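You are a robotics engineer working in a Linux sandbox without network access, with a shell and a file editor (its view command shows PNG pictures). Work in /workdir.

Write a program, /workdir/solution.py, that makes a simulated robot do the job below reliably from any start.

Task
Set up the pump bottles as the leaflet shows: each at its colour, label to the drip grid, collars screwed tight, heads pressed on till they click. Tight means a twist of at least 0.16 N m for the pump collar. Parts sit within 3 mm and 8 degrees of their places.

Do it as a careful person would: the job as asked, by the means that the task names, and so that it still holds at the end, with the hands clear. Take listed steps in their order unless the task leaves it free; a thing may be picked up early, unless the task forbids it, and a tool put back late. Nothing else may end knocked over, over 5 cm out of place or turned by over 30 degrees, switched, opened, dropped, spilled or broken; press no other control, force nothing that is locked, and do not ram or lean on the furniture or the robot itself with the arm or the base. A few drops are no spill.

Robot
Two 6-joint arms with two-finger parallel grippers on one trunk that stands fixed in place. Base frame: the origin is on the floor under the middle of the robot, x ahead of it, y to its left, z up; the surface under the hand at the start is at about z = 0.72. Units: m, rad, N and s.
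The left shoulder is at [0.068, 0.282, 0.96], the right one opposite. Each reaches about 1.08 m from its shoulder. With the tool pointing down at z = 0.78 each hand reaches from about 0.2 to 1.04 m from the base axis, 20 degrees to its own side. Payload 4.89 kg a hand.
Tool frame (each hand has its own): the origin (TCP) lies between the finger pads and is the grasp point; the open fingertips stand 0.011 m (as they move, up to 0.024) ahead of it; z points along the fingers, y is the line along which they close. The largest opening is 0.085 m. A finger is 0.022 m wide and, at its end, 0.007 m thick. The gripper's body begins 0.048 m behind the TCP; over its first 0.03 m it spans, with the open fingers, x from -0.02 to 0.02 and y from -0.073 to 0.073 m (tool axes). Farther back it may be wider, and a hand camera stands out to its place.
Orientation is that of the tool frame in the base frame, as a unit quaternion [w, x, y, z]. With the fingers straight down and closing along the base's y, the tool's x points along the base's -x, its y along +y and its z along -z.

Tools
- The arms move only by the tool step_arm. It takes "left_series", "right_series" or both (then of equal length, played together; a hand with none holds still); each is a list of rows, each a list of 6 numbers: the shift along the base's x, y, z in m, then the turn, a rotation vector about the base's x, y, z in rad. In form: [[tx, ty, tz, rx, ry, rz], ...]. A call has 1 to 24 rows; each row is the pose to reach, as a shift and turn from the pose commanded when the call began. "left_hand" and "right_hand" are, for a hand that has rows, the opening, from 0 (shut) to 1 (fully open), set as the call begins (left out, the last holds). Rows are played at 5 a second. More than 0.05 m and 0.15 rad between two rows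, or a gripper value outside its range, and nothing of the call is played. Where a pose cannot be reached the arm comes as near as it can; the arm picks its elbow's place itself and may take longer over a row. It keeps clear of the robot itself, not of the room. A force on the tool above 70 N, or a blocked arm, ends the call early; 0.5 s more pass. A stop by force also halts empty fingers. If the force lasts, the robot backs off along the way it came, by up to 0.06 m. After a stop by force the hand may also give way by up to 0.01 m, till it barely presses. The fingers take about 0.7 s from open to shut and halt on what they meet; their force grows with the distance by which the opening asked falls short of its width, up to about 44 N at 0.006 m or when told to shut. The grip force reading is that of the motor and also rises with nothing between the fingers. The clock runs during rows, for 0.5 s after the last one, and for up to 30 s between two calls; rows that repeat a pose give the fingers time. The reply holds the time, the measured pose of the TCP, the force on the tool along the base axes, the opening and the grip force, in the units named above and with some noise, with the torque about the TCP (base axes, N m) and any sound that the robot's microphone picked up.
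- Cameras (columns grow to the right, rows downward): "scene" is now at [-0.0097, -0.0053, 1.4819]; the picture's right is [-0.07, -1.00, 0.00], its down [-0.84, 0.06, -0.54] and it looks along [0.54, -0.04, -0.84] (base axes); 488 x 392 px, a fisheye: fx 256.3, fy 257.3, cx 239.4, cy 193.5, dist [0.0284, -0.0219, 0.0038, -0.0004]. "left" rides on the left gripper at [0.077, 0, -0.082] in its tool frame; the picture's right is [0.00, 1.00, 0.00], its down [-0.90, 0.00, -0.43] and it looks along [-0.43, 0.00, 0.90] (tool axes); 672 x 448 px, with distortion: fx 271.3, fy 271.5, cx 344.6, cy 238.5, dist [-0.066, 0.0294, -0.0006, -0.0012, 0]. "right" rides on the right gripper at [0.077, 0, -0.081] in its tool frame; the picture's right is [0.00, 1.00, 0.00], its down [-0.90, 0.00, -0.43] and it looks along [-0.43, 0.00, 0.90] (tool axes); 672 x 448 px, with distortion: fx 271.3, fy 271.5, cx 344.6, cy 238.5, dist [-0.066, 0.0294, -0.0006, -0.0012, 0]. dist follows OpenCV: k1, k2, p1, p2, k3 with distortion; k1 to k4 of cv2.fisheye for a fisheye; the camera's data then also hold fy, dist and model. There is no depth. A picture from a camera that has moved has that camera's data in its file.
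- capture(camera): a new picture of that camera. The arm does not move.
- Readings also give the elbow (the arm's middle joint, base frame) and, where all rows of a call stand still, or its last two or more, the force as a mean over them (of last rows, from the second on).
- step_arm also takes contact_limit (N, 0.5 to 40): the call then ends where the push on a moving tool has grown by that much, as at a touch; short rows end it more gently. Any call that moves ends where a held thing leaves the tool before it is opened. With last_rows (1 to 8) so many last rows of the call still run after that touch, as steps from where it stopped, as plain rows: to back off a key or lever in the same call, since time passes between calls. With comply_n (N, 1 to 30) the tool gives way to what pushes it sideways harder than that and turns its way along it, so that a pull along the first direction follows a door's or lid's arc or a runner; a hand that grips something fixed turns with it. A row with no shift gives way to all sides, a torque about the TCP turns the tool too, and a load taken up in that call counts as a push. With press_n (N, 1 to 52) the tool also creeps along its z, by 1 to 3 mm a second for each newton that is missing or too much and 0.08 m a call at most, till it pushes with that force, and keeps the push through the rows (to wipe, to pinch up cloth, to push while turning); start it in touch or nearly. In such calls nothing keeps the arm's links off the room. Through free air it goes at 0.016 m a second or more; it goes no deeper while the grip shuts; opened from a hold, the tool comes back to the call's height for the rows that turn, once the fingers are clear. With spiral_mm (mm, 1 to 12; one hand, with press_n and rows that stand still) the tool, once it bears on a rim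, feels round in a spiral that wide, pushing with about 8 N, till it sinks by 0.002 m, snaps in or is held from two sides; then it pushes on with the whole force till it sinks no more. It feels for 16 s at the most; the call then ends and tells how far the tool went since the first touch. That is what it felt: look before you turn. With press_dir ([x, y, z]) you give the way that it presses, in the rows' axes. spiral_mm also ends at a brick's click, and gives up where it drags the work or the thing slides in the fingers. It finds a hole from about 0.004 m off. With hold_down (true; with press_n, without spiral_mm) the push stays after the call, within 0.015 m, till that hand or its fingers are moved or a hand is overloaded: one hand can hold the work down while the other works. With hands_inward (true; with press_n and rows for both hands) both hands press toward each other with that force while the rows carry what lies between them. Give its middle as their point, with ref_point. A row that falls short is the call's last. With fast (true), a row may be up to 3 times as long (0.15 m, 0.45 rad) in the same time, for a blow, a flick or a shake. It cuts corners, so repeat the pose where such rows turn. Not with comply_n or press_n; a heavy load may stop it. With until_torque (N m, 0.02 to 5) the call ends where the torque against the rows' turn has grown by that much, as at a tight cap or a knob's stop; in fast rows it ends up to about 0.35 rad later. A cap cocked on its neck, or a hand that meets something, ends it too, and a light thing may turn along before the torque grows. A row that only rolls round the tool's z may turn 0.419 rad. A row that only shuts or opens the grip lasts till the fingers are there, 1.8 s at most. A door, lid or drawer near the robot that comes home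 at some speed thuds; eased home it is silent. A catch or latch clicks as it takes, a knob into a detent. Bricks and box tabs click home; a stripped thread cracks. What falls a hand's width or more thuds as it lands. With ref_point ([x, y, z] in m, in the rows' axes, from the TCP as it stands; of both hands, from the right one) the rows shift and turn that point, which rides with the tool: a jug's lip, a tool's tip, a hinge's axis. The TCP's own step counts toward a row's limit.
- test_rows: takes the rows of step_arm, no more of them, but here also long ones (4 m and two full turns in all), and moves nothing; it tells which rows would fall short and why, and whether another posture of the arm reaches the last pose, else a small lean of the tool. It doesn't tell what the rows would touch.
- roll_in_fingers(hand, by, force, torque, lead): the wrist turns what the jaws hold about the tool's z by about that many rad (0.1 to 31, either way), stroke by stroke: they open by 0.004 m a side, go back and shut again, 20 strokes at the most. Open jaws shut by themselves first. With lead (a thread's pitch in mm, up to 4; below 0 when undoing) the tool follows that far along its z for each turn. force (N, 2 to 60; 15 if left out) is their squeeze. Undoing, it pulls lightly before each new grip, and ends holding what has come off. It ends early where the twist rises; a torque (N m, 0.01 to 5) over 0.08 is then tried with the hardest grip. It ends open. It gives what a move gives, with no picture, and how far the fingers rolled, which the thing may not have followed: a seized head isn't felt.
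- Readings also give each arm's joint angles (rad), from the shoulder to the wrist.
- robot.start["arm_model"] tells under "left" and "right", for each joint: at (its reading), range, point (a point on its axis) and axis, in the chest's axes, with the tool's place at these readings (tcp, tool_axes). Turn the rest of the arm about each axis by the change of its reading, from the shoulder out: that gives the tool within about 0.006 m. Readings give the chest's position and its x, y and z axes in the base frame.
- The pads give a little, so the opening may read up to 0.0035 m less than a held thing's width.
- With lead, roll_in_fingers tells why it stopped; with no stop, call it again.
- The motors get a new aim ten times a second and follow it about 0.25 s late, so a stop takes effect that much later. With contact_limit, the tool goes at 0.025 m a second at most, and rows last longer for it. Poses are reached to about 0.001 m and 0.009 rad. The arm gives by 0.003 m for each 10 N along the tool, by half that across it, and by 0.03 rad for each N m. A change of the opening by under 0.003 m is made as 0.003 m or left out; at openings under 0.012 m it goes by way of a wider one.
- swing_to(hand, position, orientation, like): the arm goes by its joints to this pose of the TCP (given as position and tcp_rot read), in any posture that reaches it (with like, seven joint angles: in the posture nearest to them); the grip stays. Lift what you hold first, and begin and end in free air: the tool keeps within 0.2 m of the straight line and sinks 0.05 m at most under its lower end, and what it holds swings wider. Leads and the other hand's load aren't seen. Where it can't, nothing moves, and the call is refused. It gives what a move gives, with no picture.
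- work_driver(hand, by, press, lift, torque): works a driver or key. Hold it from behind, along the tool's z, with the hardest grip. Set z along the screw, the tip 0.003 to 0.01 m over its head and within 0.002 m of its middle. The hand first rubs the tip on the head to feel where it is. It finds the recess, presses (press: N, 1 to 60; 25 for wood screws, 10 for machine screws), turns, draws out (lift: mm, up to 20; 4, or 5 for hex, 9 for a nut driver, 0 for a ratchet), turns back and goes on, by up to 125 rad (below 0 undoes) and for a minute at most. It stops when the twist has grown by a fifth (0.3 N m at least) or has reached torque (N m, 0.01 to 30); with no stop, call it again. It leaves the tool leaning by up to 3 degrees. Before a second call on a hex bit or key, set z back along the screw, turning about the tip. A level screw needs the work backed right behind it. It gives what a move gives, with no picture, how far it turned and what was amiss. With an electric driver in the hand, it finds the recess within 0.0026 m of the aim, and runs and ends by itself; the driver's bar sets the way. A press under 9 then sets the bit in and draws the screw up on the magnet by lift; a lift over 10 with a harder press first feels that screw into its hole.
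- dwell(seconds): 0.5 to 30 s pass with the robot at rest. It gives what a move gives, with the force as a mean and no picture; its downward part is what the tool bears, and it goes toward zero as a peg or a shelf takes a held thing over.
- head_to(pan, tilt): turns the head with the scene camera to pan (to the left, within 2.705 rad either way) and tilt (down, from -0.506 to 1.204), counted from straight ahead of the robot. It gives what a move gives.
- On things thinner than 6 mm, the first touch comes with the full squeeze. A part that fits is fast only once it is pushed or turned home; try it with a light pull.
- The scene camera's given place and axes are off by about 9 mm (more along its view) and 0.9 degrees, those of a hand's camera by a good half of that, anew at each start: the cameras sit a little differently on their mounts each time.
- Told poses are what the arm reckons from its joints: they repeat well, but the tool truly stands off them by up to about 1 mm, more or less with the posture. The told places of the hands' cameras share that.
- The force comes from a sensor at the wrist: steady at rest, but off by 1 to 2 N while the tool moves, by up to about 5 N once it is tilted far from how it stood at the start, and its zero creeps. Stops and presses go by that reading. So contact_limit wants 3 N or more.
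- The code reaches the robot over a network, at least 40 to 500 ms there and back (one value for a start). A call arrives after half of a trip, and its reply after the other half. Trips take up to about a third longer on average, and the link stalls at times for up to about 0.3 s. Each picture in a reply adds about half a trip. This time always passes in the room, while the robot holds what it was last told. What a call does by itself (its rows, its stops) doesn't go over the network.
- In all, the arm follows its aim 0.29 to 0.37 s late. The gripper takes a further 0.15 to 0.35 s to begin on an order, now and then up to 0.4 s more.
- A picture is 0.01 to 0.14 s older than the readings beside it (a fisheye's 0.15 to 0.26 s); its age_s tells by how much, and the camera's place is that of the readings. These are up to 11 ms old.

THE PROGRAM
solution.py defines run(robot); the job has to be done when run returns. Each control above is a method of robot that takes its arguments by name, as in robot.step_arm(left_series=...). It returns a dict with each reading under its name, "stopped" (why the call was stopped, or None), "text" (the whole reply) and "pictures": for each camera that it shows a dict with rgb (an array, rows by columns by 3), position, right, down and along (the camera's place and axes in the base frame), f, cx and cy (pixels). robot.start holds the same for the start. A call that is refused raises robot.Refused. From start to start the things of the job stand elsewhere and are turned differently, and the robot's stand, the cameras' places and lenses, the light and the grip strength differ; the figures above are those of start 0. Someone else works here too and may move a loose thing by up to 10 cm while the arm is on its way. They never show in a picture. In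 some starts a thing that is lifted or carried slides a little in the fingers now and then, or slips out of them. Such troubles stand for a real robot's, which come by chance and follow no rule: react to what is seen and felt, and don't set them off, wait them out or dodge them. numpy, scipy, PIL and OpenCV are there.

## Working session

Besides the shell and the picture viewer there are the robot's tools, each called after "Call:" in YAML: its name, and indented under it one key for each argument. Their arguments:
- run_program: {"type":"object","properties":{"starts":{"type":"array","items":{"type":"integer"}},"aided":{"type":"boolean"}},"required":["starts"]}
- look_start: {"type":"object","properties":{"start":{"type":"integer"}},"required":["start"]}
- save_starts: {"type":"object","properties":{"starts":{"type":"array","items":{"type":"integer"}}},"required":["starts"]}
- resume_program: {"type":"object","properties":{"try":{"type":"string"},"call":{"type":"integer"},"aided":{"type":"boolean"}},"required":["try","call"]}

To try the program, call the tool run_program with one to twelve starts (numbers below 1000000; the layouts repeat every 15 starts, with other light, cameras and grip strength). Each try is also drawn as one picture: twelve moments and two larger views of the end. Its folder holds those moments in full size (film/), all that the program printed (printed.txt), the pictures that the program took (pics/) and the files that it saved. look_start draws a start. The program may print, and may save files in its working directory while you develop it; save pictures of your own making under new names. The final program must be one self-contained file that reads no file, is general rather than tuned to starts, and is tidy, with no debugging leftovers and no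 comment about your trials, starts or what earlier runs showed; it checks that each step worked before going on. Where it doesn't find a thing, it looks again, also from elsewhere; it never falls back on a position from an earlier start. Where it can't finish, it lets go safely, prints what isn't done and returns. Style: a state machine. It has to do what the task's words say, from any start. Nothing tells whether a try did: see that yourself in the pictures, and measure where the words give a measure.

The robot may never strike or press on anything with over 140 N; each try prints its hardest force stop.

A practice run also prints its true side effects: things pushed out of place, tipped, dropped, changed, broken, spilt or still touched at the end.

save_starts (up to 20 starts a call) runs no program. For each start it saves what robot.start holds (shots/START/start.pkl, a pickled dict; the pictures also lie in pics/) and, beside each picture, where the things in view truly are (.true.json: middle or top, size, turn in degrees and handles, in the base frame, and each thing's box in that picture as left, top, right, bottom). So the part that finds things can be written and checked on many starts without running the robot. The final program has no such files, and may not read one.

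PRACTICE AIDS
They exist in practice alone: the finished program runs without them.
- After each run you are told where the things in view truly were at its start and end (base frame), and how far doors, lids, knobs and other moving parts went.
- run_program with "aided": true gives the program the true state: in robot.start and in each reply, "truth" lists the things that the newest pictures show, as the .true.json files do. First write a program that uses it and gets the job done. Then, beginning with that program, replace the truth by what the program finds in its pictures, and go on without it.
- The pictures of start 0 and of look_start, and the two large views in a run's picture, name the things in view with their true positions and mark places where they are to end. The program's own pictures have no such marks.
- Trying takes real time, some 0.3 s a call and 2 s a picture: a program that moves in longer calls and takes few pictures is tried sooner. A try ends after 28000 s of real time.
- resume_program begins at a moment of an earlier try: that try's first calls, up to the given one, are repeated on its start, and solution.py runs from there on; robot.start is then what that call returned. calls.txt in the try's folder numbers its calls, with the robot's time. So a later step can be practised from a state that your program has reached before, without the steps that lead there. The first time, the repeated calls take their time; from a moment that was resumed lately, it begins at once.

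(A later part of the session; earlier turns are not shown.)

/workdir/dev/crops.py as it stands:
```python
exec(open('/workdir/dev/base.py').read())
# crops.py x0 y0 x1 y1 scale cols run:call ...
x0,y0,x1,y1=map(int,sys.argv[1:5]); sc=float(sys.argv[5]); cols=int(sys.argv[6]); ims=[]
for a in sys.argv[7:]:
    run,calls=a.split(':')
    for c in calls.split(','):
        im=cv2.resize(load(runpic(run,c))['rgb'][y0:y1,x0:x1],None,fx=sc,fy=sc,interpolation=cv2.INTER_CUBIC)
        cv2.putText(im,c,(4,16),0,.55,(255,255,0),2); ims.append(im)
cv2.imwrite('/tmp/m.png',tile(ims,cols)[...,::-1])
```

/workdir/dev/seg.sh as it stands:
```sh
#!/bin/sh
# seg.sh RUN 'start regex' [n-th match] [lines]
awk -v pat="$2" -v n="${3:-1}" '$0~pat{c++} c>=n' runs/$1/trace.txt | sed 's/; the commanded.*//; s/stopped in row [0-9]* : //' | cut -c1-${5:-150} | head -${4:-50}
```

View /tmp/m.png

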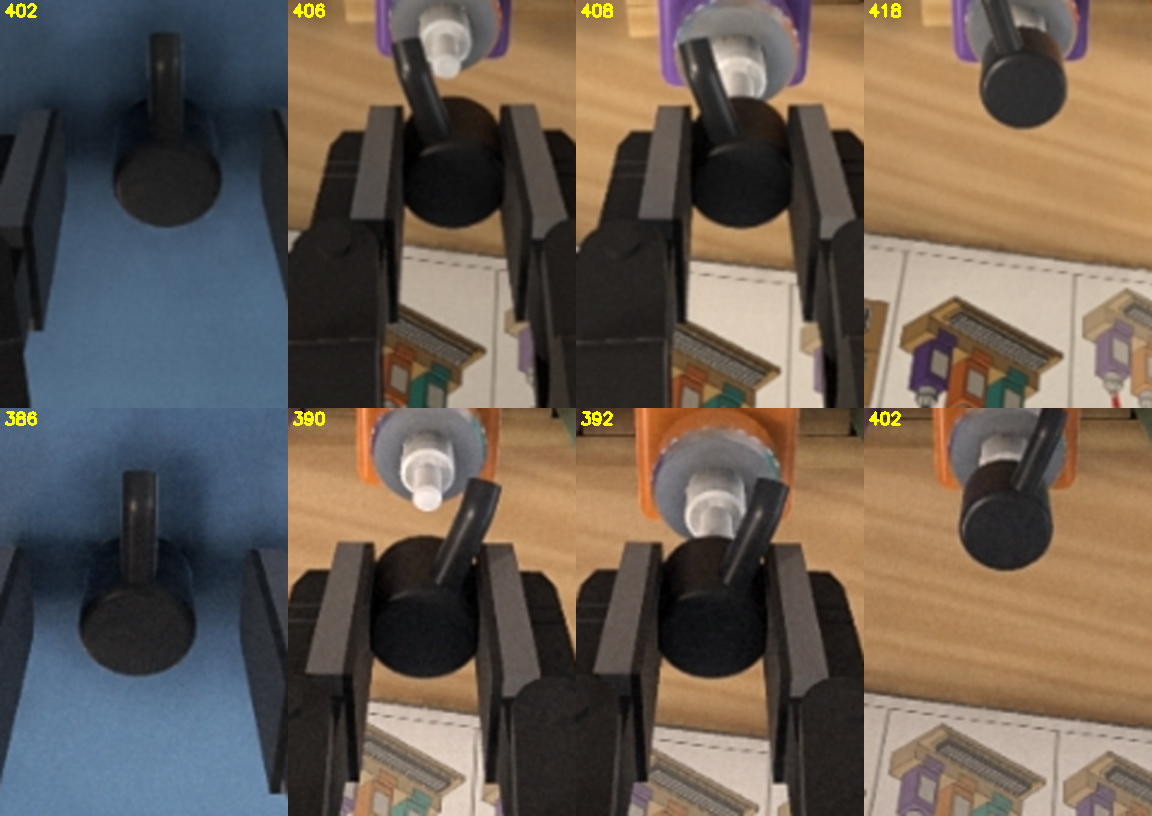

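```bash
cd /workdir && dev/seg.sh 018_start4 '^APPROACH 1 head.*purple' 1 48 ; dev/seg.sh 018_start4 '^APPROACH 1 head.*purple' 1 48 | grep look | head -4 | sed 's/ *#\([0-9]*\).*/\1/' | paste -sd, > /tmp/c; python3 dev/crops.py 150 60 550 420 1.3 2 018_start4:$(cat /tmp/c)
```

```text
APPROACH 1 head clicked onto the purple bottle
    plan 0.0s [358.   -7.2 723.9] y-136.5 l0.0 heading -46 tilt 0 stretch 0.405
  #410 t789 r15 o=41  [358.6  -6.3 932.8] j-0.12 F [-0.2, -0.2, -0.3] Tz 0.00 o40.6 
  #411 look
    find HEAD 0.1s [357.8  -6.9 723.9] y-137.3 l0.0 n102 s0.86
GRASP 1 head clicked onto the purple bottle
  #412 t791 r5   [357.6  -7.  773.3] j-0.12 F [-0.3, -0.3, -0.3] Tz 0.01 o40.6 
  #413 t793 r7  conta=5 [357.9  -7.3 749.9] j-0.12 F [-0.2, -0.3, -0.1] Tz 0.01 o40.6 
  #414 look
    fit HEAD d [-0.  0.  0.] [ 0.  0. -0.] n 204 s 0.44
  #415 t795 r4   [357.6  -7.  789.6] j-0.12 F [-0.6, -0.4, -0.5] Tz -0.01 o40.6 
APPROACH 2 head clicked onto the purple bottle
    plan 0.0s [357.8  -6.9 723.9] y-137.3 l0.0 heading -47 tilt 0 stretch 0.404
  #416 t797 r8 o=41  [357.7  -7.2 932.3] j-0.12 F [-0.4, -0.4, -0.4] Tz 0.02 o40.6 
  #417 look
    find HEAD 0.2s [397.1 -79.2 724. ] y-128.5 l0.0 n104 s0.88
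APPROACH 3 head clicked onto the purple bottle
    plan 0.0s [397.1 -79.2 724. ] y-128.5 l0.0 heading -38 tilt 0 stretch 0.488
  #418 t800 r7 o=41  [397.  -79.2 931.9] j0.07 F [-0.4, 0.2, -0.3] Tz 0.01 o40.6 
  #419 look
    find HEAD 0.1s [397.3 -78.9 724. ] y-128.7 l0.0 n102 s0.92
GRASP 2 head clicked onto the purple bottle
  #420 t802 r5   [396.8 -79.1 774. ] j0.08 F [-0.4, -0.1, 0.1] Tz 0.01 o40.6 
  #421 t804 r7  conta=5 [397.1 -79.  757.5] j0.08 F [-0.4, -0.3, 0.0] Tz 0.00 o40.6 touch
  #422 look
    fit HEAD d [-0.1 -0.1  0.7] [0.  0.  0.1] n 204 s 0.77
  #423 t806 r4   [396.8 -79.3 797.1] j0.08 F [-0.6, -0.5, -0.7] Tz -0.02 o40.6 
APPROACH 4 head clicked onto the purple bottle
    plan 0.0s [397.3 -78.9 724. ] y-128.7 l0.0 heading -69 tilt 0 stretch 0.488
  #424 t809 r12 o=41  [397.1 -78.7 932.2] j-0.45 F [-0.5, 0.0, -0.3] Tz -0.02 o40.6 
  #425 look
    find HEAD 0.1s [397.1 -79.2 724. ] y-127.4 l0.0 n102 s0.92
GRASP 3 head clicked onto the purple bottle
  #426 t811 r5   [397.4 -79.4 774.1] j-0.42 F [-0.4, -0.1, -0.1] Tz 0.01 o40.6 
  #427 t813 r7  conta=5 [397.7 -79.6 758. ] j-0.42 F [-0.1, -0.4, 0.4] Tz 0.02 o40.6 touch
  #428 look
    fit HEAD d [ 0.4 -0.1  0.3] [ 0.   0.  -0.7] n 205 s 0.84
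  #429 t815 r4   [397.1 -79.4 798. ] j-0.42 F [-0.8, -0.3, -0.4] Tz 0.00 o40.6 
APPROACH 5 head clicked onto the purple bottle
    plan 0.0s [397.1 -79.2 724. ] y-127.4 l0.0 heading -7 tilt 0 stretch 0.488
  #430 t819 r16 o=41  [396.6 -79.2 932.6] j0.62 F [-0.4, -0.5, -0.3] Tz 0.01 o40.6 
  #431 look
    find HEAD 0.1s [396.9 -79.2 724. ] y-127.4 l0.0 n102 s0.89
GRASP 4 head clicked onto the purple bottle
  #432 t821 r5   [396.2 -79.1 774.3] j0.63 F [-0.4, 0.3, -0.3] Tz 0.00 o40.6 
  #433 t823 r7  conta=5 [396.4 -79.  752.5] j0.63 F [-0.2, 0.4, 0.9] Tz 0.01 o40.6 touch
  #434 look
    fit HEAD d [ 0.2 -0.1  0.5] [0.  0.  0.1] n 203 s 0.79
```

View /tmp/m.png

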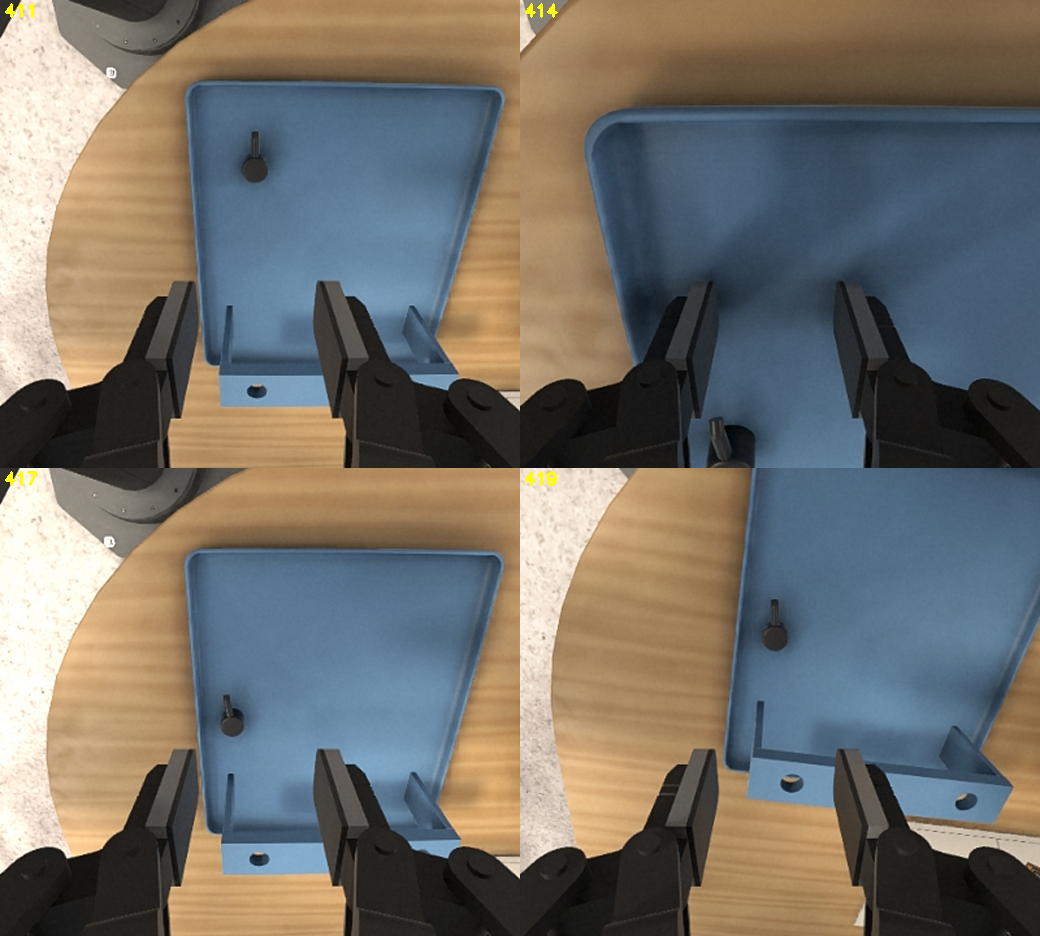

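```bash
cd /workdir && dev/seg.sh 018_start1 '^APPROACH 1 drip' 1 22 | grep -v look; echo ==2; dev/seg.sh 018_start2 '^CHOOSE 1 insert.*orange' 1 3;  dev/seg.sh 018_start2 '^CHOOSE 2' 1 1; grep "find COLLAR" runs/018_start2/trace.txt | cut -c1-200;  dev/seg.sh 018_start2 '^APPROACH 1 collar.*purple' 1 26 | grep -v look; echo ==5; dev/seg.sh 018_start5 '^SEAT 1 collar.*purple' 1 24 | grep -v "look\|STAND"; echo; for s in 1 2 4 5 6 7; do grep -h -A5 "^CARRY\|^SEAT" runs/018_start$s/trace.txt | grep -A2 " look" | grep "fit" | awk 'NR%2==0{gsub(/[][]/," "); d=sqrt($4^2+$5^2+$6^2); a=sqrt($7^2+$8^2+$9^2); if($NF<0.68||d>1.8||a>2.5) printf "%s d%.1f a%.1f s%s; ",$2,d,a,$NF}'; echo; done
```

```text
APPROACH 1 drip grid in its frame
    plan 0.2s [904.6 333.5 724.5] y-135.6 l0.0 heading 44 tilt 0 stretch 0.739
  #22 t85 r16 o=56  [904.6 333.2 894. ] j0.72 F [-0.5, 0.2, -0.3] Tz 0.00 o56.4 
    find GRID 0.8s [904.7 334.3 724.6] y-135.6 l0.0 n302 s0.97
GRASP 1 drip grid in its frame
  #24 t88 r5   [904.7 333.6 771.3] j0.72 F [-0.4, 0.0, -0.1] Tz 0.01 o56.4 
  #25 t90 r6  conta=5 [905.  333.2 757.5] j0.72 F [-0.1, 0.0, 0.8] Tz -0.01 o56.4 touch
    fit GRID d [-0.  -0.   0.2] [ 0.  0. -0.] n 604 s 0.50
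  #27 t93 r4   [905.1 333.  797.7] j0.72 F [-0.2, 0.1, -0.4] Tz -0.03 o56.4 
APPROACH 2 drip grid in its frame
    plan 0.1s [904.7 334.3 724.6] y44.4 l0.0 heading -136 tilt 0 stretch 0.739
  #28 t98 r24 o=56  [905.2 333.4 892.3] j-1.73 F [0.1, 0.2, -0.5] Tz -0.02 o56.4 
  #29 t101 r9 o=56  [905.2 333.2 892.3] j-2.42 F [-0.3, 0.0, 0.0] Tz -0.02 o56.4 
    find GRID 0.7s [865.7 367.9 724.2] y43.5 l0.0 n284 s0.98
APPROACH 3 drip grid in its frame
    plan 0.0s [865.7 367.9 724.2] y43.5 l0.0 heading -137 tilt 0 stretch 0.697
  #31 t104 r6 o=56  [866.9 368.7 893.7] j-2.49 F [-0.5, -0.3, -0.6] Tz -0.01 o56.4 
    find GRID 0.8s [866.1 368.  724.4] y43.5 l0.0 n302 s0.98
==2
CHOOSE 1 insert in the orange bottle
SURVEY 1 insert in the orange bottle
  #131 t281 r18 o=85  [ 637.9  470.9 1080. ] j-0.24 F [0.4, 0.1, 1.0] Tz -0.01 o85.2 
CHOOSE 2 insert in the orange bottle
    find COLLAR 1.9s [ 557.6 -122.7  724. ] y-0.0 l0.0 n332 s0.80 | [545.3 -69.8 724. ] y-0.0 l0.0 n243 s0.81 | [ 446.  -162.4  723.9] y-0.0 l0.0 n288 s0.71
    find COLLAR 1.6s [ 557.7 -122.7  723.9] y-0.0 l0.0 n339 s0.83 | [ 446.  -162.8  724. ] y-0.0 l0.0 n288 s0.82 | [545.3 -70.  724. ] y-0.0 l0.0 n236 s0.86
    find COLLAR 0.0s [545.4 -69.9 724. ] y-135.0 l0.0 n96 s0.83
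    find COLLAR 0.0s [ 446.  -163.1  724. ] y-135.0 l0.0 n96 s0.84
    find COLLAR 0.0s [ 557.7 -122.3  724. ] y-120.0 l0.0 n96 s0.72
    find COLLAR 0.1s [ 558.3 -122.2  724. ] y-150.0 l0.0 n96 s0.76
APPROACH 1 collar tight on the purple bottle
    plan 0.1s [ 557.7 -122.7  723.9] y-120.0 l0.0 heading -30 tilt 0 stretch 0.625
  #281 t612 r12 o=52  [ 557.9 -122.9  925.9] j0.12 F [0.9, 0.7, 0.2] Tz -0.01 o52.5 
    find COLLAR 0.0s [ 557.7 -122.3  724. ] y-120.0 l0.0 n96 s0.72
GRASP 1 collar tight on the purple bottle
  #283 t614 r5   [ 558.3 -122.7  788.2] j0.12 F [1.3, 1.6, 4.6] Tz -0.02 o52.5 
  #284 t615 r10  conta=5 [ 558.5 -122.9  788.1] j0.12 F [0.4, 1.3, 2.3] Tz -0.02 o52.5 touch
    fit COLLAR d [-0.3 -0.2  1.2] [0. 0. 0.] n 192 s 0.81
  #286 t617 r4   [ 557.7 -121.5  827.8] j0.12 F [0.7, 0.3, -0.1] Tz -0.02 o52.5 
APPROACH 2 collar tight on the purple bottle
    plan 0.1s [ 557.7 -122.3  724. ] y-150.0 l0.0 heading -60 tilt 0 stretch 0.625
  #287 t620 r11 o=52  [ 557.  -121.4  925.7] j-0.41 F [0.7, 0.8, 0.2] Tz 0.00 o52.5 
    find COLLAR 0.1s [ 558.3 -122.2  724. ] y-150.0 l0.0 n96 s0.76
GRASP 2 collar tight on the purple bottle
  #289 t622 r5   [ 557.7 -121.9  787.3] j-0.41 F [0.9, 0.3, 1.1] Tz 0.00 o52.5 
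  #290 t624 r10  conta=5 [ 558.  -121.8  750.7] j-0.41 F [0.5, 0.7, 0.6] Tz 0.00 o52.5 
    fit COLLAR d [-0.3 -1.2  0.3] [0. 0. 0.] n 192 s 0.70
  #292 t626 r3   [ 558.4 -122.9  749.7] j-0.40 F [0.5, 1.0, 0.7] Tz 0.02 o52.5 
  #293 t628 r1 o=0  [ 558.1 -123.4  749.9] j-0.39 F [0.9, 0.5, 0.8] Tz 0.00 o32.1 
  #294 t630 r2   [ 558.5 -123.5  775. ] j-0.39 F [0.9, 0.4, 0.6] Tz -0.02 o32.1 
CARRY 1 collar tight on the purple bottle
  #295 t633 r13   [732.2   3.2 925.1] j-0.06 F [0.5, 0.0, 0.7] Tz -0.01 o32.1 
==5
SEAT 1 collar tight on the purple bottle
  #289 t596 r3   [662.7  31.6 914.2] j-0.55 F [-0.4, -0.6, 0.3] Tz 0.00 o32.5 
    fit COLLAR d [ 0.1 -0.   0. ] [-0. -0. -0.] n 90 s 0.77
    fit COLLAR d [0.  0.2 0.5] [-0.2 -0.2 -0. ] n 90 s 0.78
    fit BOTTLE+1 d [-0. -0.  0.] [0.  0.  0.5] n 176 s 0.76
  #291 t598 r4   [661.9  31.8 906.9] j-0.55 F [-0.4, -0.7, 0.0] Tz 0.00 o32.5 
  #292 t601 r8  conta=4 [661.9  31.8 875.7] j-0.55 F [0.0, -0.7, 0.2] Tz -0.01 o32.5 
  #293 t602 r11  conta=4 [662.4  31.4 872.5] j-0.55 F [0.3, 0.3, -1.0] Tz 0.00 o32.5 touch
  #294 t605 r7   [662.3  32.7 914.7] j-0.55 F [0.0, -0.2, -0.8] Tz -0.01 o32.5 
SEAT 2 collar tight on the purple bottle
  #295 t606 r3   [662.3  32.6 914.6] j-0.55 F [0.2, -0.2, -1.4] Tz 0.00 o32.5 
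    fit COLLAR d [-0.  0.  0.] [-0. -0.  0.] n 90 s 0.74
    fit COLLAR d [-0.1  0.2  0.3] [0. 0. 0.] n 90 s 0.76
    fit BOTTLE+1 d [ 0.3  0.7 -0. ] [ 0.   0.  -1.8] n 179 s 0.31
  #297 t610 r4   [662.3  32.5 907.2] j-0.55 F [-0.1, -0.5, -0.4] Tz 0.00 o32.5 
  #298 t613 r8  conta=4 [662.7  32.4 876.1] j-0.55 F [-0.4, -0.3, -0.6] Tz 0.00 o32.5 
  #299 t614 r11  conta=4 [662.9  31.9 869.6] j-0.55 F [-0.5, -1.0, 1.2] Tz -0.01 o32.5 touch
  #300 t616 r1 o=42  [662.9  31.9 869.6] j-0.55 F [-0.2, -0.7, 0.2] Tz 0.00 o42.3 
VERIFY 1 collar tight on the purple bottle

INSERT d2.2 a0.9 s0.84; COLLAR d3.2 a0.3 s0.88; HEAD d1.4 a1.7 s0.60; HEAD d0.2 a1.0 s0.64; 
BOTTLE d2.0 a3.6 s0.79; INSERT d0.6 a0.4 s0.62; INSERT d0.2 a0.2 s0.67; INSERT d1.0 a1.0 s0.64; HEAD d1.4 a1.8 s0.63; HEAD d1.9 a1.4 s0.73; 

INSERT d1.8 a0.4 s0.85; HEAD d0.8 a0.5 s0.65; HEAD d1.1 a0.8 s0.67; 
INSERT d1.9 a0.7 s0.92; HEAD d0.7 a1.7 s0.49; HEAD d0.2 a1.6 s0.59; HEAD d0.6 a2.6 s0.85; 
```

```bash
cd /workdir && for s in 1 2 4 5 6 7; do echo "== $s: $(awk '/^TAKE_STOCK/{p=1} /^CHOOSE/{p=0} p' runs/018_start$s/trace.txt | grep find | sed 's/\[[^]]*\] y[^ ]* l[^ ]* n[0-9]*//g; s/ *find //; s/ [0-9.]*s  / /; s/ | //g' | tr '\n' ';')"; done; grep "find INSERT" runs/018_start2/trace.txt | cut -c1-170; python3 dev/crops.py 0 0 672 448 0.75 2 018_start2:5,7,9,11
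```

```text
== 1: GRID s0.93;BOTTLE s0.84;BOTTLE s0.91;BOTTLE s0.85;INSERT s0.63 s0.59 s0.62;COLLAR s0.96 s0.97 s0.97;HEAD s0.90 s0.89 s0.88;
== 2: GRID s0.92;BOTTLE s0.66;BOTTLE s0.82;BOTTLE s0.69;INSERT s0.55 s0.56;COLLAR s0.80 s0.81 s0.71;HEAD s0.75 s0.75 s0.74;INSERT s0.53;COLLAR s0.83 s0.82 s0.86;HEAD s0.84 s0.79 s0.71;
== 4: GRID s0.93;BOTTLE s0.87;BOTTLE s0.94;BOTTLE s0.86;INSERT s0.72 s0.71 s0.62;COLLAR s0.98 s1.00 s1.00;HEAD s0.93 s0.89 s0.87;
== 5: GRID s0.88;BOTTLE s0.83;BOTTLE s0.83;BOTTLE s0.80;INSERT s0.66 s0.62 s0.69;COLLAR s0.93 s0.85 s0.95;HEAD s0.90 s0.83 s0.84;
== 6: GRID s0.94;BOTTLE s0.87;BOTTLE s0.91;BOTTLE s0.83;INSERT s0.62 s0.70 s0.63;COLLAR s0.99 s0.98 s1.00;HEAD s0.91 s0.90 s0.89;
== 7: GRID s0.95;BOTTLE s0.81;BOTTLE s0.87;BOTTLE s0.86;INSERT s0.70 s0.66 s0.71;COLLAR s0.98 s0.98 s0.98;HEAD s0.88 s0.89 s0.90;
    find INSERT 4.0s [ 604.7 -137.9  813.1] y0.0 l0.0 n807 s0.55 | [ 509.5 -226.8  813. ] y0.0 l0.0 n590 s0.56
    find INSERT 0.2s [ 605.1 -138.   813. ] y0.0 l0.0 n174 s0.55 | [ 557.4 -182.8  813. ] y0.0 l0.0 n183 s0.52
    find INSERT 0.2s [ 557.5 -182.3  813. ] y0.0 l0.0 n187 s0.56 | [ 509.7 -226.9  813. ] y0.0 l0.0 n169 s0.51
    find INSERT 3.6s [ 557.3 -182.5  813.2] y0.0 l0.0 n719 s0.53
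    find INSERT 0.2s [ 557.4 -182.6  813. ] y0.0 l0.0 n168 s0.55
```

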